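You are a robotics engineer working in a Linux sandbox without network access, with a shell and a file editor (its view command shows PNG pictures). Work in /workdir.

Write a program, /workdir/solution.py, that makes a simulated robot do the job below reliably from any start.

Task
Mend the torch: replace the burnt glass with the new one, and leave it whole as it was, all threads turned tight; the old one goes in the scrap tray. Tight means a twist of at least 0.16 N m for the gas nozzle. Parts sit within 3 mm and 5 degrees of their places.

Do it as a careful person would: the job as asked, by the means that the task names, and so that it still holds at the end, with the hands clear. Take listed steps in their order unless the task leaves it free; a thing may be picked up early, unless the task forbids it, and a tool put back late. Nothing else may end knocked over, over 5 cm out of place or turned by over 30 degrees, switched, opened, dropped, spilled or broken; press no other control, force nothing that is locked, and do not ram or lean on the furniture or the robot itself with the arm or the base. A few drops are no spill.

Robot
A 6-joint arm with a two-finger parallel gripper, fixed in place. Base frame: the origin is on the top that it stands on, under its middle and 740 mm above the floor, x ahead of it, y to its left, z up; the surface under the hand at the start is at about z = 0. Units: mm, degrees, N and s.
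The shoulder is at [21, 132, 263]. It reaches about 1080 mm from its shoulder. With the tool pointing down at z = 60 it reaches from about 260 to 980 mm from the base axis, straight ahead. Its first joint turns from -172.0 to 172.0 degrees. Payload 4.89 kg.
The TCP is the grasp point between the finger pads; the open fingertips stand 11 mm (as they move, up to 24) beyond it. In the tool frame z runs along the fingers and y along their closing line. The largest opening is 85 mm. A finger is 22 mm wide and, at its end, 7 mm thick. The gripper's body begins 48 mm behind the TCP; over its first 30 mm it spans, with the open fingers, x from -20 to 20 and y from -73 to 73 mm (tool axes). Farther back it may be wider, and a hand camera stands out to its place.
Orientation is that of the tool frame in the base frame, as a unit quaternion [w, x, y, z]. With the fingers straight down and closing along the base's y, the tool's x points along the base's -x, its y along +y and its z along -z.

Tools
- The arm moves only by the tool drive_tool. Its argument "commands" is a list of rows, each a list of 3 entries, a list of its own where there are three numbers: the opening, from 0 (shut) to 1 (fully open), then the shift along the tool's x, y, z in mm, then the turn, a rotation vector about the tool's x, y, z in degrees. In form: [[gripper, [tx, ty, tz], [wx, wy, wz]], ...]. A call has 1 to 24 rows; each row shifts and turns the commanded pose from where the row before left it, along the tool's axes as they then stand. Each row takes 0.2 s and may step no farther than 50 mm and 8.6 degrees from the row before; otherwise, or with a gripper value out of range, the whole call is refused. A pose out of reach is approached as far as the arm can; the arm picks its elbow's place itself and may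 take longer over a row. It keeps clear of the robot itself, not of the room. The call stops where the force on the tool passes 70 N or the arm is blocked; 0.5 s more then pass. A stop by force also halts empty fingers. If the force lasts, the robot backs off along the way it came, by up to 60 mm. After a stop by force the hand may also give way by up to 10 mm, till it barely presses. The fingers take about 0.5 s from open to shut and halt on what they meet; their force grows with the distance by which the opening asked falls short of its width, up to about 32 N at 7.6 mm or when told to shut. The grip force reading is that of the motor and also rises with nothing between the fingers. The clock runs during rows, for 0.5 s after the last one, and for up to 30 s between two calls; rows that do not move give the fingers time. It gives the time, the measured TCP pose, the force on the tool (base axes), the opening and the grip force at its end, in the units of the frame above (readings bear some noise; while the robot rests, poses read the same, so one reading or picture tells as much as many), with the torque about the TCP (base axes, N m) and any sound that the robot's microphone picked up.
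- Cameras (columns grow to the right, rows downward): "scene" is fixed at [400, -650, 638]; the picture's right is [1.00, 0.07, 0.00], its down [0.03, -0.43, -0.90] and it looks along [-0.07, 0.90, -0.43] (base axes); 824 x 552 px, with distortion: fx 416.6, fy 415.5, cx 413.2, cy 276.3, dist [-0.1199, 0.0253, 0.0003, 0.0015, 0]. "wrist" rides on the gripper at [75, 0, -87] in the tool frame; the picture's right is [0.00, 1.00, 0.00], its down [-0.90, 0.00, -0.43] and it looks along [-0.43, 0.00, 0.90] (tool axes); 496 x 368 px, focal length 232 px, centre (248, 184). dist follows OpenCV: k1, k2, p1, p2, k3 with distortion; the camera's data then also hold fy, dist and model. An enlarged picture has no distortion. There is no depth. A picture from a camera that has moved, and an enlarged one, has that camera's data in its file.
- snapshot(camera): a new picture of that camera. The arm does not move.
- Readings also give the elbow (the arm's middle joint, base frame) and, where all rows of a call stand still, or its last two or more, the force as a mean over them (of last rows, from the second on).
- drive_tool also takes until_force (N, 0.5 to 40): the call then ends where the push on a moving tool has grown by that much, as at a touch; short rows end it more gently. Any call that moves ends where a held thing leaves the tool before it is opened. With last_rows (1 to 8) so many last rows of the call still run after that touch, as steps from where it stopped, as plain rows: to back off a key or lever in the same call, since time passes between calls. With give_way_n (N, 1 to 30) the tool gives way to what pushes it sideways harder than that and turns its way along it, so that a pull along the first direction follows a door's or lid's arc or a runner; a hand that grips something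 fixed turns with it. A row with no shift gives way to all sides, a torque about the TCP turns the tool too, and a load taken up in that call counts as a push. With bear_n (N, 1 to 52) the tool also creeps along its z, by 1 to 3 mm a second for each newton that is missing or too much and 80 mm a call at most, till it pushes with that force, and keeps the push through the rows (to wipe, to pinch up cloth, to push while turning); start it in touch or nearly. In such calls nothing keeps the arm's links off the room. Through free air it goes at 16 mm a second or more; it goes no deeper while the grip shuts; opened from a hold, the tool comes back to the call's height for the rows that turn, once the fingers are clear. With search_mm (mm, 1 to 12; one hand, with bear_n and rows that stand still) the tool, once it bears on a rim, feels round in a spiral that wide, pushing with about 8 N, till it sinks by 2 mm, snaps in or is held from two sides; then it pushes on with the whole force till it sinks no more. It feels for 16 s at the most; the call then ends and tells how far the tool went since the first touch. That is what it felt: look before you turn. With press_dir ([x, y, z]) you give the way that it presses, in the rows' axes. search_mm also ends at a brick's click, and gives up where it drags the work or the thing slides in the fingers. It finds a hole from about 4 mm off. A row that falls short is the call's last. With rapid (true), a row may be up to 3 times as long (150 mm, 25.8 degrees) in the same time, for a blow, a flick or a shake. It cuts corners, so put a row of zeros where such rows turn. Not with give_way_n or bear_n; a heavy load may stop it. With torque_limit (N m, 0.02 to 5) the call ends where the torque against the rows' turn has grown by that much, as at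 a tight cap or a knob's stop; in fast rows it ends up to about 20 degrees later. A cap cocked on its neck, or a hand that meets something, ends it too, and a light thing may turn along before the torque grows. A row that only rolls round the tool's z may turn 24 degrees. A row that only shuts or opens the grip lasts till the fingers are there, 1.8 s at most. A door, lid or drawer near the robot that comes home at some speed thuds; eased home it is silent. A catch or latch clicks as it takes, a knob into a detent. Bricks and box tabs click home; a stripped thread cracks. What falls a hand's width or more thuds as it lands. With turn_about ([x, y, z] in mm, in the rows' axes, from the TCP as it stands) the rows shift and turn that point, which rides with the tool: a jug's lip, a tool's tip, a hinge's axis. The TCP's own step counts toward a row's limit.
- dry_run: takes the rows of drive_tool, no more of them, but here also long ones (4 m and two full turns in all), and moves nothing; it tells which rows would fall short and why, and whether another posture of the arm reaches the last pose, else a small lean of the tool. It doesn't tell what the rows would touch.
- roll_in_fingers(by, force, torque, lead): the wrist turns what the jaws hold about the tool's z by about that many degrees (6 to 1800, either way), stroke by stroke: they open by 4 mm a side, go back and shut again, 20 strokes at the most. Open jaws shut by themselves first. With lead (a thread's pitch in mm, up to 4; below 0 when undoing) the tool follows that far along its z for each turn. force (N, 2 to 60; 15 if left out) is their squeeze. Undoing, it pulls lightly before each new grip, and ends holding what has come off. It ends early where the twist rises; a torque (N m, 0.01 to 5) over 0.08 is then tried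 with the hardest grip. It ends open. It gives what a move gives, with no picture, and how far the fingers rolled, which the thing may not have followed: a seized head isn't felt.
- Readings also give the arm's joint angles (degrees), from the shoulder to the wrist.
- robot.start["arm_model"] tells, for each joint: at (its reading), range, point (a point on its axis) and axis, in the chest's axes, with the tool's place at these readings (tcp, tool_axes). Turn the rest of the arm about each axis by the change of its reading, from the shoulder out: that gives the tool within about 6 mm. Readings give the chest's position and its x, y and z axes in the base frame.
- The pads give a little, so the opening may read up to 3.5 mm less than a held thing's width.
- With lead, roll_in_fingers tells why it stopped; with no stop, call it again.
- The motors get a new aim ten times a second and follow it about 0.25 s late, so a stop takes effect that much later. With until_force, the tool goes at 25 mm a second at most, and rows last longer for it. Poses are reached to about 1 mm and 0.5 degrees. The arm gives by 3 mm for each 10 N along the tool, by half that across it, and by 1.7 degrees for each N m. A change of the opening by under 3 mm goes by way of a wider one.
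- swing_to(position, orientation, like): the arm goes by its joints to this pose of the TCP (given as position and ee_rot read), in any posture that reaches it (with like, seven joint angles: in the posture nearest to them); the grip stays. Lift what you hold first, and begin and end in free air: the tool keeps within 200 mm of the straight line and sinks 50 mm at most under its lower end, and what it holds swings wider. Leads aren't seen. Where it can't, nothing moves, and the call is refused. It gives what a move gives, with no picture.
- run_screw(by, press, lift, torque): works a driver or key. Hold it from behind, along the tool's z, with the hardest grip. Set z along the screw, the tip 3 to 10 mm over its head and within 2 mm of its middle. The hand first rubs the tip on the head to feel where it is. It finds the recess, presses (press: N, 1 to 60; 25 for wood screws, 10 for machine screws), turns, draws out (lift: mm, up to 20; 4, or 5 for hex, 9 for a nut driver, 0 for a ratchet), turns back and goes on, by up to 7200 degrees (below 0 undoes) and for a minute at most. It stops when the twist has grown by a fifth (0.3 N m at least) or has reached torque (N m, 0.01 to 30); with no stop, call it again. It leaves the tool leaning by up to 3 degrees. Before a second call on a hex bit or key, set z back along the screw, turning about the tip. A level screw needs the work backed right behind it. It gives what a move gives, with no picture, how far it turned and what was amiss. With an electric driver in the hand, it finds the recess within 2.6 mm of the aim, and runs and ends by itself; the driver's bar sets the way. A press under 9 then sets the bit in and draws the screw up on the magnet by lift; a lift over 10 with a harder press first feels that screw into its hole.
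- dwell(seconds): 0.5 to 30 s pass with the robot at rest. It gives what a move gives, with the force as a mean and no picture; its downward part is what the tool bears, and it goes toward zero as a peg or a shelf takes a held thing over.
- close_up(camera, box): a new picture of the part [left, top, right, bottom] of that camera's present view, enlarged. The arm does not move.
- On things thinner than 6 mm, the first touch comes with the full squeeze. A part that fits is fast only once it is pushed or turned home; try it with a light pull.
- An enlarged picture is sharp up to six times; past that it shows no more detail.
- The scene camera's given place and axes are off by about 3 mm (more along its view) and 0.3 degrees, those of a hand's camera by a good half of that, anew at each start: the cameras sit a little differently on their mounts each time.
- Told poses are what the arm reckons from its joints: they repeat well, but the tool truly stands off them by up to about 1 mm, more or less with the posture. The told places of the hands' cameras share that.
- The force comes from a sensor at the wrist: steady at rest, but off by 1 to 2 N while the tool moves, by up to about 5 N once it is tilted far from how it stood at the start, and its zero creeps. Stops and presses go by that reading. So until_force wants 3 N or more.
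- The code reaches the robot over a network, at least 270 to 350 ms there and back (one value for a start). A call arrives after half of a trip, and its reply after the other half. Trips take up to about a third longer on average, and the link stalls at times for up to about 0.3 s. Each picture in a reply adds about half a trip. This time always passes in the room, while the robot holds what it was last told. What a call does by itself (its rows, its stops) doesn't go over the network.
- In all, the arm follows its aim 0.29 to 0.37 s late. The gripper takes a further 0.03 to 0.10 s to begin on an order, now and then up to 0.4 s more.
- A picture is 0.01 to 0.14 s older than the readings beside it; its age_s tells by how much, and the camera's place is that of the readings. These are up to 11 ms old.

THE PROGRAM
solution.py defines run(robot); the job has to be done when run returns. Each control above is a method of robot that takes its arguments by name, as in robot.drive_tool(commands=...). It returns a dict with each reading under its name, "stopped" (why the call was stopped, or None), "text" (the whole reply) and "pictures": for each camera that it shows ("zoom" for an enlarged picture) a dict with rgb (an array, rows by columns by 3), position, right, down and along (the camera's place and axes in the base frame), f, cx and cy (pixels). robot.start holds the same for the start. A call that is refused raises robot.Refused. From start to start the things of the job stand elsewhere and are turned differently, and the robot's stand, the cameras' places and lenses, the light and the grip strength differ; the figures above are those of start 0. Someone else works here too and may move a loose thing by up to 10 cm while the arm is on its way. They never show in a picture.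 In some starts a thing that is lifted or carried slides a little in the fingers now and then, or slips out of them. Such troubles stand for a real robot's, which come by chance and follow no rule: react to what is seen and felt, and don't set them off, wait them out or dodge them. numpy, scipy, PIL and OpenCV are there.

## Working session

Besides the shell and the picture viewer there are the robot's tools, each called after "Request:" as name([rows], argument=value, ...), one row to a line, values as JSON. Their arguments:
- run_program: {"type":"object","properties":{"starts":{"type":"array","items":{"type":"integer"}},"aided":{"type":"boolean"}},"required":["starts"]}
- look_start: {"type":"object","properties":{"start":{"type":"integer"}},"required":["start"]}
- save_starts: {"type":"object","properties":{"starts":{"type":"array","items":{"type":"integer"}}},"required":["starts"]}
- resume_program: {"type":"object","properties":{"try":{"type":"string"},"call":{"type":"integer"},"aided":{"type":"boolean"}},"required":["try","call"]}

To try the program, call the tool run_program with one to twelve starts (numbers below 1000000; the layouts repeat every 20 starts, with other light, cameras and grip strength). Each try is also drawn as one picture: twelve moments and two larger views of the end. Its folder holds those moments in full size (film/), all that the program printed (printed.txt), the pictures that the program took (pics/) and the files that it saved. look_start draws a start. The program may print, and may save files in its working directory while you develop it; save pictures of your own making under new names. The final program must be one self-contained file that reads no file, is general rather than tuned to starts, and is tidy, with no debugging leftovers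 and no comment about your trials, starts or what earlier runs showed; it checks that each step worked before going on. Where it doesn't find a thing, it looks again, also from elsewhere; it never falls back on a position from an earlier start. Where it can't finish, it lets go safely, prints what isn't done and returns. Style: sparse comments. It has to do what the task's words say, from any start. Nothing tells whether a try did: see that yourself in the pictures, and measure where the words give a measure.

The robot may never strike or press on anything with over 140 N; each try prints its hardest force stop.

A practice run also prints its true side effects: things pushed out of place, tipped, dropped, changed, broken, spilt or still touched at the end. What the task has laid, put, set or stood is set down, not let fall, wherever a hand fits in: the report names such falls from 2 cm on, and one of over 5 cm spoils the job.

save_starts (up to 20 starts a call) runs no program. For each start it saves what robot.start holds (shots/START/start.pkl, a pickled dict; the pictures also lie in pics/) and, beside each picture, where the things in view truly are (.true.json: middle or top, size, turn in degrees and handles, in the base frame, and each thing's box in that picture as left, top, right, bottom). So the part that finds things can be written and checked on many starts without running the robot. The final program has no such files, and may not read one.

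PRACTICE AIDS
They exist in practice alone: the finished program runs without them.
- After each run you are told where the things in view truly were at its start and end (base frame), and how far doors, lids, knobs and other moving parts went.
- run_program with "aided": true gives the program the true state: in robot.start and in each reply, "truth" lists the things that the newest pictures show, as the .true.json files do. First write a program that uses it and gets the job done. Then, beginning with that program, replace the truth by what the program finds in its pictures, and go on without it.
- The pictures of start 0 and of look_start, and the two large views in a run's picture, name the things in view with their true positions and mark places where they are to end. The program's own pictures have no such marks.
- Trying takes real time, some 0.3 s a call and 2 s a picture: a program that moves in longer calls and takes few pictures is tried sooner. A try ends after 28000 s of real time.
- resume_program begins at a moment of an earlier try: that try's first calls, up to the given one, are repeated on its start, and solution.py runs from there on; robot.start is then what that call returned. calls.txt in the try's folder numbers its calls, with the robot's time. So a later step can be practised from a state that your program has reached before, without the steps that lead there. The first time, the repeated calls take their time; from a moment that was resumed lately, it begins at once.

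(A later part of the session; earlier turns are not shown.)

Request:
run_program(starts=[0,15,16,19], aided=true)

```text
start 0: the program ran to its end; ended at 396 s after 193 calls; force stops 0; side effects: none; picture: runs/015_start0/film.png
truly, at the start (base frame, mm): new glass middle [322.0, 162.0, 9.0], turned -28.0 degrees; gas nozzle middle [570.0, 205.0, 116.0], turned 0.0 degrees; scrap top [928.0, 248.0, 4.0], turned -28.0 degrees; leaflet middle [577.0, 426.0, 133.0], turned 0.0 degrees
truly, at the end (base frame, mm): gas nozzle middle [570.0, 205.0, 116.0], turned -119.0 degrees; burnt glass middle [916.0, 244.0, 13.0], turned -1.0 degrees; scrap top [928.0, 248.0, 4.0], turned -28.0 degrees; leaflet middle [577.0, 426.0, 133.0], turned 0.0 degrees
The torch is mended.
calls 193 pics 51 real 379

start 15: the program ran to its end; ended at 666 s after 355 calls; force stops 0; side effects: none; picture: runs/015_start15/film.png
truly, at the start (base frame, mm): new glass middle [278.0, -259.0, 9.0], turned 49.0 degrees; gas nozzle middle [255.0, -570.0, 116.0], turned -90.0 degrees; scrap top [278.0, -924.0, 4.0], turned -91.0 degrees
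truly, at the end (base frame, mm): gas nozzle middle [255.0, -570.0, 116.0], turned 149.0 degrees; burnt glass middle [277.0, -914.0, 13.0], turned -92.0 degrees; scrap top [278.0, -924.0, 4.0], turned -91.0 degrees; leaflet middle [480.0, -515.0, 133.0], turned -95.0 degrees
While taking off the gas ring: the brass gas ring slipped out of the fingers.
While fitting the new glass: the new glass slipped out of the fingers.
While fitting the new glass: the hand can't get there.
While fitting the new glass: the new glass isn't between the fingers.
The torch is mended.
calls 355 pics 124 real 628

start 16: the program ran to its end; ended at 209 s after 111 calls; force stops 0; side effects: none; picture: runs/015_start16/film.png
truly, at the start (base frame, mm): new glass middle [305.0, 173.0, 12.0], turned -173.0 degrees; gas nozzle middle [520.0, 105.0, 116.0], turned 0.0 degrees; scrap top [796.0, 250.0, 4.0], turned -6.0 degrees; leaflet middle [593.0, 464.0, 133.0], turned -9.0 degrees
truly, at the end (base frame, mm): new glass middle [305.0, 173.0, 12.0], turned -173.0 degrees; brass gas ring middle [519.0, 106.0, 103.0], turned 0.0 degrees; gas nozzle middle [554.0, 27.0, 19.0], turned -64.0 degrees; burnt glass middle [520.0, 106.0, 91.0], turned 0.0 degrees; scrap top [796.0, 250.0, 4.0], turned -6.0 degrees
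While taking off the gas nozzle: the gas nozzle slipped out of the fingers.
While taking off the gas nozzle: a finger met something beside the gas nozzle.
While taking off the gas nozzle: a finger met something beside the gas nozzle.
While taking off the gas nozzle: a finger met something beside the gas nozzle.
While taking off the gas nozzle: a finger met something beside the gas nozzle.
While taking off the gas nozzle: a finger met something beside the gas nozzle.
Gave up taking off the gas nozzle: it went wrong too often.
Not done: taking off the gas nozzle; taking off the gas ring; putting the burnt glass in the scrap tray; fitting the new glass; fitting the gas ring; screwing the gas nozzle tight.
calls 111 pics 35 real 191

start 19: the program ran to its end; ended at 382 s after 196 calls; force stops 0; side effects: none; picture: runs/015_start19/film.png
truly, at the start (base frame, mm): new glass middle [181.0, -888.0, 9.0], turned 41.0 degrees; gas nozzle middle [245.0, -630.0, 116.0], turned 90.0 degrees; scrap top [292.0, -303.0, 4.0], turned 104.0 degrees; leaflet middle [-102.0, -505.0, 133.0], turned 72.0 degrees
truly, at the end (base frame, mm): gas nozzle middle [245.0, -630.0, 116.0], turned -33.0 degrees; burnt glass middle [292.0, -302.0, 13.0], turned 102.0 degrees; scrap top [292.0, -303.0, 4.0], turned 104.0 degrees; leaflet middle [-102.0, -505.0, 133.0], turned 72.0 degrees
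The torch is mended.
calls 196 pics 51 real 362
```

```bash
cd /workdir && wc -l src/*.py && cat src/00_base.py src/30_arm.py
```

```text
  103 src/00_base.py
  112 src/10_view.py
  201 src/20_parts.py
   22 src/25_shapes.py
  145 src/30_arm.py
   59 src/40_eyes.py
  530 src/50_job.py
 1172 total
"""Replace the protective glass of the laser torch.

Base frame, mm and degrees. A part's pose is the middle of its foot and its axis.
"""
from collections import namedtuple
from contextlib import suppress
from itertools import chain

import cv2
import numpy as np
from scipy import ndimage
from scipy.optimize import least_squares
from scipy.spatial.transform import Rotation

UP = np.array([0.0, 0.0, 1.0])
ZERO = np.zeros(3)
DOWN = np.diag([-1.0, 1.0, -1.0])

HIGH = 320          # the fingers clear everything on the bench
OVER = 200          # the fingers clear the whole torch
NEAR = 60           # close looks are taken from this far behind a grasp
REACH = (260, 980)
WRIST_LIMIT = 160
PITCH = 1.5
TIGHT = 0.25        # N m
THREAD = 4.7        # how far the nozzle sinks as it is screwed on
TRAY_SIZE, TRAY_FLOOR, TRAY_RIM = np.array([100, 130]), 4, 25

Pose = namedtuple("Pose", "foot axis")
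Fit = namedtuple("Fit", "pose edges area")


class Mishap(Exception):
    """The step went wrong and can be begun again."""


class Trouble(Exception):
    """The job can't go on."""


def unit(v):
    return v / np.maximum(np.linalg.norm(v, axis=-1, keepdims=True), 1e-9)


def turn(vector):
    return Rotation.from_rotvec(np.array(vector, float), degrees=True).as_matrix()


def turn_vector(matrix):
    return Rotation.from_matrix(matrix).as_rotvec(degrees=True)


def angle(a, b):
    return np.degrees(np.arccos(np.clip(unit(a) @ unit(b), -1, 1)))


def align(a, b):
    """The least rotation that takes direction a to b."""
    normal = np.cross(a, b)
    if np.linalg.norm(normal) < 1e-9:
        normal = np.cross(a, [1, 0.3, 0.1])
    return turn(unit(normal) * angle(a, b))


def wrap(degrees):
    return (degrees + 180) % 360 - 180


def heading(degrees):
    return np.array([np.cos(np.radians(degrees)), np.sin(np.radians(degrees)), 0.0])


def bearing(v):
    return np.degrees(np.arctan2(v[1], v[0]))


def facing(direction):
    """The tool pointing down, with its camera side toward that direction."""
    return turn(UP * (bearing(direction) - 180)) @ DOWN


def toppled(pose):
    return angle(pose.axis, UP) > 35


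def at(point, z):
    return np.array([point[0], point[1], z], float)


def apart(a, b):
    return np.hypot(a[..., 0] - b[..., 0], a[..., 1] - b[..., 1])


def ramp(x, zero, one):
    return np.clip((x - zero) / (one - zero), 0, 1)


def grid(centre, half, pitch):
    """A square of points on the table."""
    x, y = np.meshgrid(*[np.arange(-half, half + 1, pitch)] * 2)
    return np.stack([centre[0] + x, centre[1] + y, np.zeros(x.shape)], -1)


# ---------------------------------------------------------------- the arm

class Arm:
    """Moves the hand along arcs round the base, minding the range of the wrist."""

    def __init__(self, robot):
        self.robot, self.state, self.opening = robot, robot.start, 1.0
        model = robot.start["arm_model"]
        joints, tcp = np.array(model["point"]), np.array(model["tcp"])
        self.hub = joints[0] + robot.start["chest position"]
        self.sideways = (tcp - joints[0]) @ model["axis"][1]
        self.span = np.linalg.norm(joints[3] - joints[0]) + np.linalg.norm(joints[4] - joints[3])
        self.link, self.tool = apart(joints[5], joints[6]), joints[5, 2] - tcp[2]
        self.aim = self.upright(self.position, self.wrist)
        self.part = self.grasp = None       # what is held, and its pose in the tool's axes

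    @property
    def position(self):
        return np.array(self.state["position"], float)

    @property
    def rotation(self):
        return Rotation.from_quat(np.roll(self.state["ee_rot"], -1)).as_matrix()

    @property
    def wrist(self):
        return self.state["joint angles"][-1]

    @property
    def holding(self):
        return self.opening == 0 and self.state["gripper_width"] > 12

    @property
    def held_pose(self):
        return Pose(self.position + self.rotation @ self.grasp.foot, self.rotation @ self.grasp.axis)

    def hold(self, part, pose):
        self.part = part
        self.grasp = Pose(self.rotation.T @ (pose.foot - self.position), self.rotation.T @ pose.axis)

    def swing(self, point):
        """The first joint's angle with the hand over that point."""
        return bearing(point - self.hub) - np.degrees(np.arcsin(self.sideways / apart(point, self.hub)))

    def upright(self, point, wrist=0.0):
        return turn(UP * (self.swing(point) - wrist)) @ DOWN

    def wrist_for(self, point, rotation):
        return wrap(self.swing(point) - bearing(-rotation[:, 0]))

    def leant(self, point, rotation):
        """The rotation, leant outward as far as it takes to reach the point."""
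        ahead = self.link + np.sqrt(self.span ** 2 - (point[2] + self.tool - self.hub[2]) ** 2)
        lacking = apart(point, self.hub) - np.hypot(ahead, self.sideways) + 12
        lean = np.degrees(np.arcsin(np.clip(lacking / self.tool, 0, 0.6)))
        return turn(heading(self.swing(point) - 90) * lean) @ rotation

    def reaches(self, point, margin=0):
        reach = apart(point, self.hub)
        return (reach > REACH[0] + margin) & (reach < REACH[1] - margin)

    def in_reach(self, point, margin=0):
        """The nearest point that the hand reaches."""
        reach = np.clip(apart(point, self.hub), REACH[0] + margin, REACH[1] - margin)
        return at(self.hub + reach * heading(bearing(point - self.hub)), point[2])

    def drive(self, steps, **options):
        """Run (shift, turn) steps in the tool's axes; true if the call was stopped."""
        held = self.holding
        rows = [[self.opening, np.asarray(shift, float).tolist(), np.asarray(spin, float).tolist()]
                for shift, spin in steps]
        self.state = self.robot.drive_tool(commands=rows, **options)
        if held and not self.holding:
            raise Mishap(f"the {self.part.name} slipped out of the fingers")
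        return bool(self.state["stopped"])

    def grip(self, opening):
        if opening != self.opening:
            self.opening = opening
            self.drive([(ZERO, ZERO)] * 2)

    def plan(self, target, rotation, step):
        ends = []
        for point, frame in ((self.position, self.rotation), (target, rotation)):
            tilt = align(-UP, frame[:, 2])
            ends.append(np.r_[apart(point, self.hub), bearing(point - self.hub), point[2],
                              turn_vector(tilt.T @ frame @ DOWN)[2], turn_vector(tilt)])
        change = ends[1] - ends[0]
        wrist = self.wrist + self.swing(target) - self.swing(self.position) - wrap(change[3])
        change[3] = wrap(change[3]) + 360 * np.sign(wrist) * (abs(wrist) > 180)
        arc = np.radians(change[1]) * max(ends[0][0], ends[1][0])
        count = int(max(np.linalg.norm([change[0], arc, change[2]]) / step,
                        (abs(change[3]) + np.linalg.norm(change[4:])) / 8)) + 1
        poses = [(at(self.hub + q[0] * heading(q[1]), q[2]), turn(q[4:]) @ turn(UP * q[3]) @ DOWN)
                 for q in np.linspace(ends[0], ends[0] + change, count + 1)]
        return [(a.T @ (q - p), turn_vector(a.T @ b)) for (p, a), (q, b) in zip(poses, poses[1:])]

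    def move(self, target, rotation=None, guard=None, step=45):
        """Go to a pose. With a guard (N) it ends at a touch, and then returns true."""
        if rotation is not None:
            self.aim = rotation
        for _ in range(6):
            steps = self.plan(target, self.leant(target, self.aim), min(step, 30) if self.holding else step)
            if guard:
                if self.drive(steps[:24], until_force=guard):
                    return True
            elif self.drive((steps + [(ZERO, ZERO)])[:24]):
                raise Mishap("the hand met something")
            if np.linalg.norm(self.position - target) < 5 and len(steps) <= 24:
                return False
        raise Mishap("the hand can't get there")

    def rise(self, z, guard=None, step=45):
        return self.position[2] < z - 5 and self.move(at(self.position, z), guard=guard, step=step)

    def travel(self, target, rotation, height):
        """Up to a clear height, across, and down again."""
        height = max(height, target[2])
        if apart(self.position, target) > 15 or angle(self.rotation[:, 0], rotation[:, 0]) > 15:
            self.rise(height)
            self.move(at(target, height), rotation)
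        if np.linalg.norm(self.position - target) > 3 or rotation is not self.aim:
            self.move(target, rotation)

    def settle(self, target, rotation, within, point=ZERO):
        """Bring a point of the tool over the target, coming in from one side against the play."""
        self.aim = rotation
        back = rotation.T @ (6 * UP + 2.5 * heading(self.swing(target) + 90))
        for _ in range(4):
            if np.linalg.norm((target - self.position - self.rotation @ point) * [1, 1, 0.3]) < within:
                break
            miss = self.rotation.T @ (target - self.position - rotation @ point)
            self.drive([(miss + back, turn_vector(self.rotation.T @ rotation)), (ZERO, ZERO),
                        (-back / 2, ZERO), (-back / 2, ZERO), (ZERO, ZERO)])

    def roll(self, wrist, step=22.0, lead=0.0, **options):
        """Turn the wrist to that angle, following a thread's lead; true if it was stopped."""
        change = wrist - self.wrist
        count = int(abs(change) / step) + 1
        steps = [(UP * lead * change / count / 360, UP * change / count)] * count
        stopped = any(self.drive(steps[i:i + 24], **options) for i in range(0, count, 24))
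        self.aim = align(self.rotation[:, 2], -UP) @ self.rotation
        return stopped
```

```bash
cd /workdir && cat src/50_job.py
```

```text
# ---------------------------------------------------------------- the bench

class Bench:
    """What is known of the bench, and how to look for things on it."""

    def __init__(self, arm, eyes):
        self.arm, self.eyes = arm, eyes
        self.neck = None        # where the torch's axis meets the table
        self.tray = None
        self.overviews = []
        self.known = {}         # where each part was last seen or left

    def seat(self, part):
        return Pose(at(self.neck, part.seat), UP)

    def in_torch(self, pose):
        return apart(pose.foot, self.neck) < 6 and 70 < pose.foot[2] < 105 and angle(pose.axis, UP) < 12

    def look_from(self, point, height=HIGH):
        point = self.arm.in_reach(at(point, height), 20)
        self.arm.travel(point, self.arm.upright(point), height)
        return self.eyes.wide()

    def is_over(self, point, within):
        return apart(self.arm.in_reach(point, 20), self.arm.position) < within

    def sweep(self, near, count):
        """Lookouts that between them cover the reach, the nearest first."""
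        points = [at(self.arm.hub, 0) + r * heading(a) for a in range(-120, 121, 30) for r in (480, 800)]
        return sorted(points, key=lambda point: apart(point, near))[:count]

    def torch_guesses(self):
        """Places at which the scene camera sees copper above black above blue."""
        view = self.eyes.scene()
        points = grid(self.arm.hub, REACH[1], 5)
        score = self.arm.reaches(points).astype(float)
        for colour, heights in (("copper", (121, 129, 137)), ("black", (88, 98, 108))):
            score *= np.mean([view.match(colour, points + UP * z) for z in heights], 0)
        score *= 0.05 + ndimage.uniform_filter(view.match("blue", points + UP * 45), 21)
        for _ in range(3):
            best = points.reshape(-1, 3)[score.argmax()]
            if score.max() > 0:
                yield best
            score[apart(points, best) < 120] = 0

    def survey(self):
        """Find the torch, then look at it from all round to calibrate the hand camera."""
        arm, eyes = self.arm, self.eyes
        for lookout in chain(self.torch_guesses(), self.sweep(arm.position, 18)):
            pose = self.pick_out(NOZZLE, self.look_from(lookout), lookout)
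            if pose:
                break
        else:
            raise Trouble("the torch is nowhere to be seen")
        sightings, self.overviews = [], []
        for height, wrists in ((HIGH, (135, 45, -45, -135)), (OVER - 15, (-135, -45, 45, 135))):
            for wrist in wrists:
                arm.travel(at(pose.foot, height), arm.upright(pose.foot, wrist), height)
                if height == HIGH:
                    self.overviews.append(eyes.wide())
                seen = eyes.measure(NOZZLE, Pose(at(pose.foot, NOZZLE.seat), UP), 4, lean=0.3)
                if seen:
                    pose = pose if sightings else seen
                    sightings.append((eyes.last, NOZZLE.middle(seen)))
            if len(sightings) < (3 if height == HIGH else 6):
                raise Mishap("the nozzle isn't seen clearly")
        self.neck = at(eyes.calibrate(sightings, NOZZLE.seat + NOZZLE.height / 2), 0)
        self.known = {part: self.seat(part) for part in (NOZZLE, GAS_RING, BURNT_GLASS)}

    def lookouts(self, colour, sizes, near):
        """Places from which to look for a thing with a patch of that colour and size."""
        def patches(views):
            found = [blob.centre for view in views for blob in view.blobs(colour, 10)
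                     if sizes[0] < blob.sides[1] < sizes[1] and self.arm.reaches(blob.centre, -40)
                     and view.match("table", grid(blob.centre, blob.sides[1] / 2 + 55, 6)).mean() > 0.25]
            return sorted(found, key=lambda point: apart(point, self.neck if near is None else near))[:8]

        def places():
            yield from patches(self.overviews) if near is None else [near]
            yield from patches([self.eyes.scene()])
            yield self.neck
            yield from self.sweep(self.neck, 6)

        visited = []
        for place in places():
            if all(apart(place, other) > 50 for other in visited):
                visited.append(place)
                yield place

    def plausible(self, part, pose):
        low, middle = part.lowest(pose), part.middle(pose)
        if self.neck is None:
            return abs(low - part.seat) < 15 and not toppled(pose)
        if part is GAS_RING and np.mean([v.match("brass", middle[None, None]) for v in self.overviews]) > 0.3:
            return False    # brass that showed while the ring was still covered
        return -15 < low < 25 or 0 < low < 125 and apart(middle, self.neck) < 130

    def pick_out(self, part, view, near):
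        """The part's rough pose, if it is one of the patches of its colour in this view."""
        size = 2 * part.radius
        points = [blob.centre for blob in view.blobs(part.colours[0], part.height / 2)
                  if 0.25 * size < blob.sides[1] < 2.2 * size and self.arm.reaches(blob.centre, -60)]
        if part is BURNT_GLASS:     # red on red: it is the darkest spot in the tray
            floor = grid(self.tray.centre, 70, 3) + UP * 15
            dark = ndimage.gaussian_filter(view.match("dark", floor), 2.5) * (self.tray.depth(floor) > 14)
            points.append(floor.reshape(-1, 3)[dark.argmax()])
        fits = []
        for point in sorted(points, key=lambda point: apart(point, near))[:5]:
            close = self.eyes.close(point, 2.2 * size)
            guesses = list(part.guesses(close, point))
            rough = sorted((part.fit(close, pose, 5) for pose in guesses), key=merit)
            fits.append(part.best_fit(close, guesses[:2] + [fit.pose for fit in rough[-3:]], 3,
                                      allowed=lambda pose: self.plausible(part, pose)))
            if merit(fits[-1]) > 0.65:
                break
        fit = max(fits, key=merit, default=None)
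        if fit and is_good(fit):
            middle, axis = part.middle(fit.pose), fit.pose.axis
            if abs(axis[2]) > 0.9:
                axis = UP * np.sign(axis[2])
            return part.posed(middle, axis)

    def find(self, part):
        """Bring the hand close over the part, turned for grasping it. Returns its pose."""
        last = self.known.get(part)
        if last and self.in_torch(last):
            pose = self.inspect(part, last, self.arm.upright(self.neck))
            if pose:
                return pose
        for lookout in self.lookouts(part.colours[0], (10, 70), last and part.middle(last)):
            for _ in range(3):
                view = self.look_from(lookout)
                pose = self.pick_out(part, view, lookout)
                if pose is None:
                    break
                lookout = part.middle(pose)
                if self.is_over(lookout, 30):
                    pose = self.inspect(part, pose, self.clear_grasp(part, pose, view))
                    if pose:
                        return pose
        raise Trouble(f"the {part.name} is nowhere to be seen")

    def inspect(self, part, pose, rotation):
        self.arm.travel(part.grasp_point(pose, rotation) - NEAR * rotation[:, 2], rotation, OVER)
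        pose = self.eyes.measure(part, pose, 4)
        if pose:
            self.known[part] = pose
        return pose

    def bare(self, points, views, part):
        """How surely each point is free of anything but that part."""
        bare = np.max([view.match("table", points) for view in views], 0)
        if part is BURNT_GLASS:
            bare[self.tray.depth(points) > 6] = 1
        for other, pose in self.known.items():
            if other is not part:
                bare[apart(points, other.middle(pose)) < other.radius + 10] = 0
        return bare

    def clear_grasp(self, part, pose, view):
        """The rotation of the hand that keeps fingers and camera over bare table. A part that
        needs much righting is taken aslant if there is room."""
        if self.in_torch(pose):
            return self.arm.upright(self.neck)
        lean, middle = angle(pose.axis, UP), at(part.middle(pose), 0)
        righting = toppled(pose) and part is not BURNT_GLASS
        if 35 < lean < 150:
            sides = {0: 0, 180: 2 * righting} | ({} if part is NOZZLE else {90: 3, -90: 3})
            options = [(facing(heading(bearing(pose.axis) + a)), a == 0, sides[a]) for a in sides]
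        else:
            options = [(self.arm.upright(middle, wrist), True, 0) for wrist in range(-150, 151, 15)]
        fingers = np.array([(x, side * (part.radius + y), 1 if y < 25 else 0.3) for x in (-14, 0, 14)
                            for side in (-1, 1) for y in (10, 16, 22, 35, 50)])
        camera = np.array([(x, y, 0.15) for x in (70, 100, 130, 160) for y in (-35, 0, 35)])

        def clutter(rotation, shape):
            points = middle + (shape * [1, 1, 0]) @ rotation.T
            return (1 - self.bare(points[None], [view], part)[0]) @ shape[:, 2]

        choices = []
        for rotation, slantable, cost in options:
            wrist = abs(self.arm.wrist_for(middle, rotation))
            cost += wrist / 150 + 100 * (wrist > 168) + clutter(rotation, fingers) + clutter(rotation, camera)
            if righting and lean > 100 and slantable and clutter(rotation, camera) < 0.1:
                rotation, cost = turn(np.cross(UP, rotation[:, 0]) * 35) @ rotation, cost - 2
            choices.append((cost, rotation))
        return min(choices, key=lambda choice: choice[0])[1]

    def tray_in(self, view):
        hidden, slack = False, 18
        if self.arm.part:
            pixels = np.stack(np.meshgrid(*map(np.arange, view.size)), -1)
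            hidden = ndimage.binary_dilation(self.arm.part.cast(view, self.arm.held_pose, pixels), iterations=4)
            slack = TRAY_SIZE * 0.33
        for blob in view.blobs("red", TRAY_RIM, hidden):
            if (blob.sides < TRAY_SIZE + 22).all() and (blob.sides > TRAY_SIZE - slack).all():
                return blob

    def find_tray(self, height=HIGH):
        for lookout in self.lookouts("red", (90, 190), self.tray and self.tray.centre):
            for _ in range(3):
                tray = self.tray_in(self.look_from(lookout, height))
                if tray is None:
                    break
                self.tray, lookout = tray, tray.centre
                if self.is_over(lookout, 40):
                    return
            height = HIGH
        raise Trouble("the scrap tray is nowhere to be seen")

    def free_spots(self, part, wanted=85):
        """Places near the torch with bare table all round, the best first."""
        points = grid(self.neck, 400, 5)
        bare = (self.bare(points, self.overviews, part) > 0.5) & (self.tray.depth(points) < 0)
        room = 5 * ndimage.distance_transform_edt(np.pad(bare, 1))[1:-1, 1:-1]
        cost = apart(points, self.neck) + 4 * np.maximum(wanted - room, 0)
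        cost[(room < 45) | ~self.arm.reaches(points, 100)] = np.inf
        for _ in range(6):
            if np.isfinite(cost.min()):
                spot = points.reshape(-1, 3)[cost.argmin()]
                cost[apart(points, spot) < 70] = np.inf
                yield spot

    def work_place(self, part):
        """A free spot, and the side to which the tool may lean far over there."""
        def cost(choice):
            spot, side = choice
            strip = spot + np.array([[side * x + np.cross(UP, side) * y for y in range(-60, 61, 20)]
                                     for x in range(40, 301, 20)])
            clutter = (1 - self.bare(strip, self.overviews, part)).mean(1)
            return clutter @ np.linspace(3, 1, len(clutter)) + max(apart(spot, self.arm.hub) - 600, 0) / 20

        return min(((spot, heading(self.arm.swing(spot) + side * offset))
                    for spot in self.free_spots(part, 110) for side in (-1, 1) for offset in (30, 45, 60, 75)),
                   key=cost)


# ---------------------------------------------------------------- the job

class Job:
    def __init__(self, robot):
        self.arm = Arm(robot)
        self.eyes = Eyes(self.arm)
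        self.bench = Bench(self.arm, self.eyes)

    def check_held(self):
        """Measure how the part sits in the fingers, for it may have slid."""
        part, due = self.arm.part, self.arm.held_pose
        view = self.eyes.close(part.middle(due), 1.6 * part.radius + 8)
        fit = part.best_fit(view, [due], 2.5)
        if merit(fit) < 0.62:
            across, middle = self.arm.rotation[:, 1], part.middle(due)
            poses = [part.posed(middle - UP * drop, turn(across * lean) @ due.axis)
                     for drop in (0, 7) for lean in (-40, -20, 0, 20, 40)]
            fit = max(fit, part.best_fit(view, poses, 3.5), key=merit)
        if is_good(fit):
            self.arm.hold(part, fit.pose)
        return is_good(fit)

    def erect(self, rotation):
        """The rotation, tilted so that a part held roughly upright is quite so."""
        axis = rotation @ self.arm.grasp.axis
        return align(axis, UP) @ rotation if 1.5 < angle(axis, UP) < 35 else rotation

    def clear_height(self):
        """The height of the hand at which the held part passes over the torch."""
        arm = self.arm
        return arm.part.entry + 24 + max(arm.position[2] - arm.part.lowest(arm.held_pose), 26)

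    def carry(self, point, rotation):
        height = self.clear_height()
        self.arm.travel(at(point, height), rotation, height)

    def close_on(self, part):
        self.arm.grip(0)
        width = self.arm.state["gripper_width"]
        if min(abs(width - 2 * part.radius), abs(width - part.height)) > 3.2:
            raise Mishap(f"the fingers missed the {part.name}")

    def pick(self, part, pose):
        """Grasp the part from just over it, and lift it."""
        arm, seated = self.arm, self.bench.in_torch(pose)
        rotation = arm.aim
        if not seated and not toppled(pose) and angle(pose.axis, UP) > 5:
            rotation = align(UP, pose.axis) @ rotation
        target = part.grasp_point(pose, rotation)
        if seated:
            target = at(self.bench.neck, target[2])
        arm.grip(part.opening)
        arm.move(target - 32 * rotation[:, 2], rotation)
        if arm.move(target, guard=6, step=5):
            if np.linalg.norm(arm.position - target) > 5:
                raise Mishap(f"a finger met something beside the {part.name}")
            arm.move(arm.position + UP)
        seen = self.eyes.measure(part, pose)
        if seen is None or np.linalg.norm(part.middle(seen) - part.middle(pose)) > 4:
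            raise Mishap(f"the {part.name} isn't between the fingers")
        self.close_on(part)
        arm.hold(part, seen)
        if seated and part is NOZZLE:
            self.unscrew()
        if arm.move(arm.position + UP * (28 if part is NOZZLE else 12), guard=10):
            raise Mishap(f"the {part.name} is caught")
        arm.rise(self.clear_height())

    def take(self, part):
        """Pick the part up from wherever it is; one that is to be used is righted first."""
        for _ in range(6):
            pose = self.bench.find(part)
            self.pick(part, pose)
            if part is BURNT_GLASS or not toppled(pose):
                return
            self.right()
        raise Trouble(f"the {part.name} doesn't stay upright")

    def let_go(self):
        arm = self.arm
        self.bench.known[arm.part] = arm.held_pose
        opening, arm.part = arm.part.opening, None
        arm.grip(opening)

    def set_down(self, point, rotation, slack=5):
        """Put the held part on a surface at that point; false if something is in the way."""
        arm, part = self.arm, self.arm.part
        pose = Pose(rotation @ arm.grasp.foot, rotation @ arm.grasp.axis)
        target = point - at(part.middle(pose), part.lowest(pose))
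        arm.move(target + UP * 35, rotation)
        if not arm.move(target + UP * (slack + 3), guard=5):
            arm.move(target - UP * 6, guard=4, step=1.5)
        if arm.position[2] > target[2] + slack:
            arm.rise(self.clear_height())
            return False
        self.let_go()
        arm.move(arm.position - NEAR * arm.aim[:, 2])
        return True

    def is_free(self, spot):
        """Whether nothing has come to lie on the spot under the hand."""
        arm, view = self.arm, self.eyes.wide()
        points = grid(spot, arm.part.radius + 12, 3)
        shown = ndimage.binary_erosion(arm.part.cast(view, arm.held_pose, view.project(points)) == 0, iterations=3)
        taken = sum(view.match(colour, points) for colour in ("red", "brass", "copper", "pale")) > 0.5
        return (shown & taken).sum() < 15

    def park(self):
        """Put the held part on a free piece of table."""
        part = self.arm.part
        for spot in self.bench.free_spots(part):
            self.carry(spot, self.arm.upright(spot))
            self.check_held()
            if self.is_free(spot) and self.set_down(spot, self.erect(self.arm.aim)):
                return
        raise Trouble(f"there is no free place for the {part.name}")

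    def right(self):
        """Put a toppled part down with the tool leaning over, so that it comes to stand, or to
        lie if it was upside down. If the grasp doesn't allow that, lay it ready for one that does."""
        arm = self.arm
        spot, side = self.bench.work_place(arm.part)
        self.check_held()
        x, y, z = arm.grasp.axis
        lean = np.degrees(np.arctan2(x, -z)) * (abs(y) < 0.5)
        tilt = min(lean, 60) if 0 < lean < 97 else lean - 90 if 120 < lean < 155 else 0
        level = facing(-side) if tilt else turn(UP * (bearing(side) - bearing(DOWN @ arm.grasp.axis))) @ DOWN
        self.carry(spot, level)
        arm.move(arm.position, turn(np.cross(UP, side) * tilt) @ level)
        done = self.set_down(spot, arm.aim, slack=12)
        arm.rise(OVER - 50)
        arm.move(arm.position, level)
        if not done:
            self.park()

    def take_off(self, part):
        self.take(part)
        self.park()

    def scrap(self):
        arm, bench = self.arm, self.bench
        self.take(BURNT_GLASS)
        bench.find_tray(self.clear_height())
        spot = at(bench.tray.centre, TRAY_FLOOR)
        inward = arm.in_reach(spot, 90) - spot
        spot += unit(inward) * min(np.linalg.norm(inward), 12)
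        self.check_held()
        if not self.set_down(spot, self.erect(arm.upright(spot))):
            self.park()
            raise Mishap("something is in the way in the tray")
        bench.find_tray()
        if bench.tray.depth(BURNT_GLASS.middle(bench.known[BURNT_GLASS])) < 10:
            raise Mishap("the tray isn't where the burnt glass was put")

    def insert(self):
        """Lower the held part into its seat; true if it went all the way."""
        arm, part, neck = self.arm, self.arm.part, self.bench.neck
        foot = at(neck, part.seat + THREAD * (part is NOZZLE))
        above = at(neck, part.entry + 8)
        for fine in (False, True):
            if not self.check_held() or toppled(arm.held_pose):
                return False
            rotation = self.erect(arm.upright(neck))
            if fine:
                arm.settle(above, rotation, 0.4, arm.grasp.foot)
            else:
                arm.move(above - rotation @ arm.grasp.foot, rotation)
        due = (foot - rotation @ arm.grasp.foot)[2]
        if part is not NOZZLE or not arm.move(at(arm.position, due + 9), guard=4, step=3):
            arm.move(at(arm.position, due - 4), guard=4, step=1)
        if arm.position[2] > due + 2:
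            arm.drive([(ZERO, ZERO)] * 8, bear_n=6, search_mm=3.5)
            self.check_held()
            return arm.held_pose.foot[2] < foot[2] + 2.5
        return True

    def fit_in(self, part):
        arm, bench = self.arm, self.bench
        self.take(part)
        self.carry(bench.neck, arm.upright(bench.neck))
        for _ in range(2):
            if self.insert():
                break
            if arm.rise(self.clear_height(), guard=10):
                raise Mishap(f"the {part.name} is caught")
        else:
            self.park()
            raise Mishap(f"the {part.name} doesn't go in")
        if part is NOZZLE:
            self.screw_on()
        self.let_go()
        due = bench.seat(part)
        pose = bench.inspect(part, due, arm.upright(bench.neck))
        if pose is None or np.linalg.norm(pose.foot - due.foot) > 2.5 or angle(pose.axis, UP) > 4:
            raise Mishap(f"the {part.name} doesn't sit in its place")

    def regrip(self, height, wrist):
        """Take hold of the nozzle anew, with the wrist at that angle."""
        arm, foot = self.arm, at(self.bench.neck, height)
        arm.grip(NOZZLE.opening)
        arm.roll(wrist)
        arm.settle(foot + UP * NOZZLE.grip, arm.aim, 0.9)
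        self.close_on(NOZZLE)
        arm.hold(NOZZLE, Pose(at(arm.position, height), UP))

    def unscrew(self):
        """Turn stroke by stroke till a light pull lifts the nozzle."""
        arm, height = self.arm, self.arm.held_pose.foot[2]
        for _ in range(8):
            start = arm.wrist
            arm.roll(-WRIST_LIMIT, lead=PITCH, torque_limit=0.9)
            if not arm.move(arm.position + UP * 8, guard=6, step=2):
                return
            height = min(height + PITCH * (start - arm.wrist) / 360, NOZZLE.seat + THREAD)
            self.regrip(height, WRIST_LIMIT)
        raise Trouble("the gas nozzle doesn't come off")

    def screw_on(self):
        """Quick strokes till the twist rises, then a slow one from a fresh grip till it is tight."""
        arm, height = self.arm, self.arm.held_pose.foot[2]
        for _ in range(9):
            start = arm.wrist
            snug = arm.roll(WRIST_LIMIT, step=9, lead=PITCH, torque_limit=0.07)
            height = max(height - PITCH * (arm.wrist - start) / 360, NOZZLE.seat)
            self.regrip(height, -20 if snug else -WRIST_LIMIT)
            if snug and arm.roll(arm.wrist + 34, step=1.5, lead=PITCH, torque_limit=TIGHT):
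                return
        raise Mishap("the gas nozzle doesn't get tight")

    def free_hand(self):
        """Leave whatever is held where it can stay, and lift the open hand clear."""
        arm, part = self.arm, self.arm.part
        if part and arm.holding and not self.bench.in_torch(arm.held_pose):
            self.park()
        elif part:
            fell = arm.opening == 0 and not arm.holding
            self.let_go()
            if fell:
                self.bench.known[part] = part.resting(self.bench.known[part].foot, UP)
        arm.grip(max(arm.opening, GAS_RING.opening, min(1.0, (arm.state["gripper_width"] + 10) / 85) * arm.holding))
        arm.rise(OVER)

    def attempt(self, name, step):
        for count in range(6):
            try:
                if count:
                    self.free_hand()
                return step()
            except Mishap as mishap:
                print(f"While {name}: {mishap}.")
        raise Trouble("it went wrong too often")

    def mend(self):
        """Do the steps in turn. Returns the names of those that aren't done."""
        steps = [("finding the torch", self.bench.survey),
                 ("finding the scrap tray", self.bench.find_tray),
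                 ("taking off the gas nozzle", lambda: self.take_off(NOZZLE)),
                 ("taking off the gas ring", lambda: self.take_off(GAS_RING)),
                 ("putting the burnt glass in the scrap tray", self.scrap),
                 ("fitting the new glass", lambda: self.fit_in(NEW_GLASS)),
                 ("fitting the gas ring", lambda: self.fit_in(GAS_RING)),
                 ("screwing the gas nozzle tight", lambda: self.fit_in(NOZZLE))]
        undone = [name for name, _ in steps]
        for name, step in steps:
            try:
                self.attempt(name, step)
                undone.remove(name)
            except (Trouble, self.arm.robot.Refused) as trouble:
                print(f"Gave up {name}: {trouble}.")
                self.withdraw()
                if step != self.scrap or self.bench.in_torch(self.bench.known[BURNT_GLASS]):
                    break
        return undone

    def withdraw(self):
        """Empty the hand, setting a part down where it is if it can't be parked, and go up."""
        arm = self.arm
        for _ in range(2):
            with suppress(Mishap, Trouble, arm.robot.Refused):
                self.free_hand()
                arm.rise(HIGH)
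                return
            with suppress(Mishap, arm.robot.Refused):
                if arm.part and arm.holding:
                    arm.move(at(arm.position, 20), guard=4, step=3)
                    self.let_go()


def run(robot):
    job = Job(robot)
    undone = job.mend()
    job.withdraw()
    print("Not done: " + "; ".join(undone) + "." if undone else "The torch is mended.")
```

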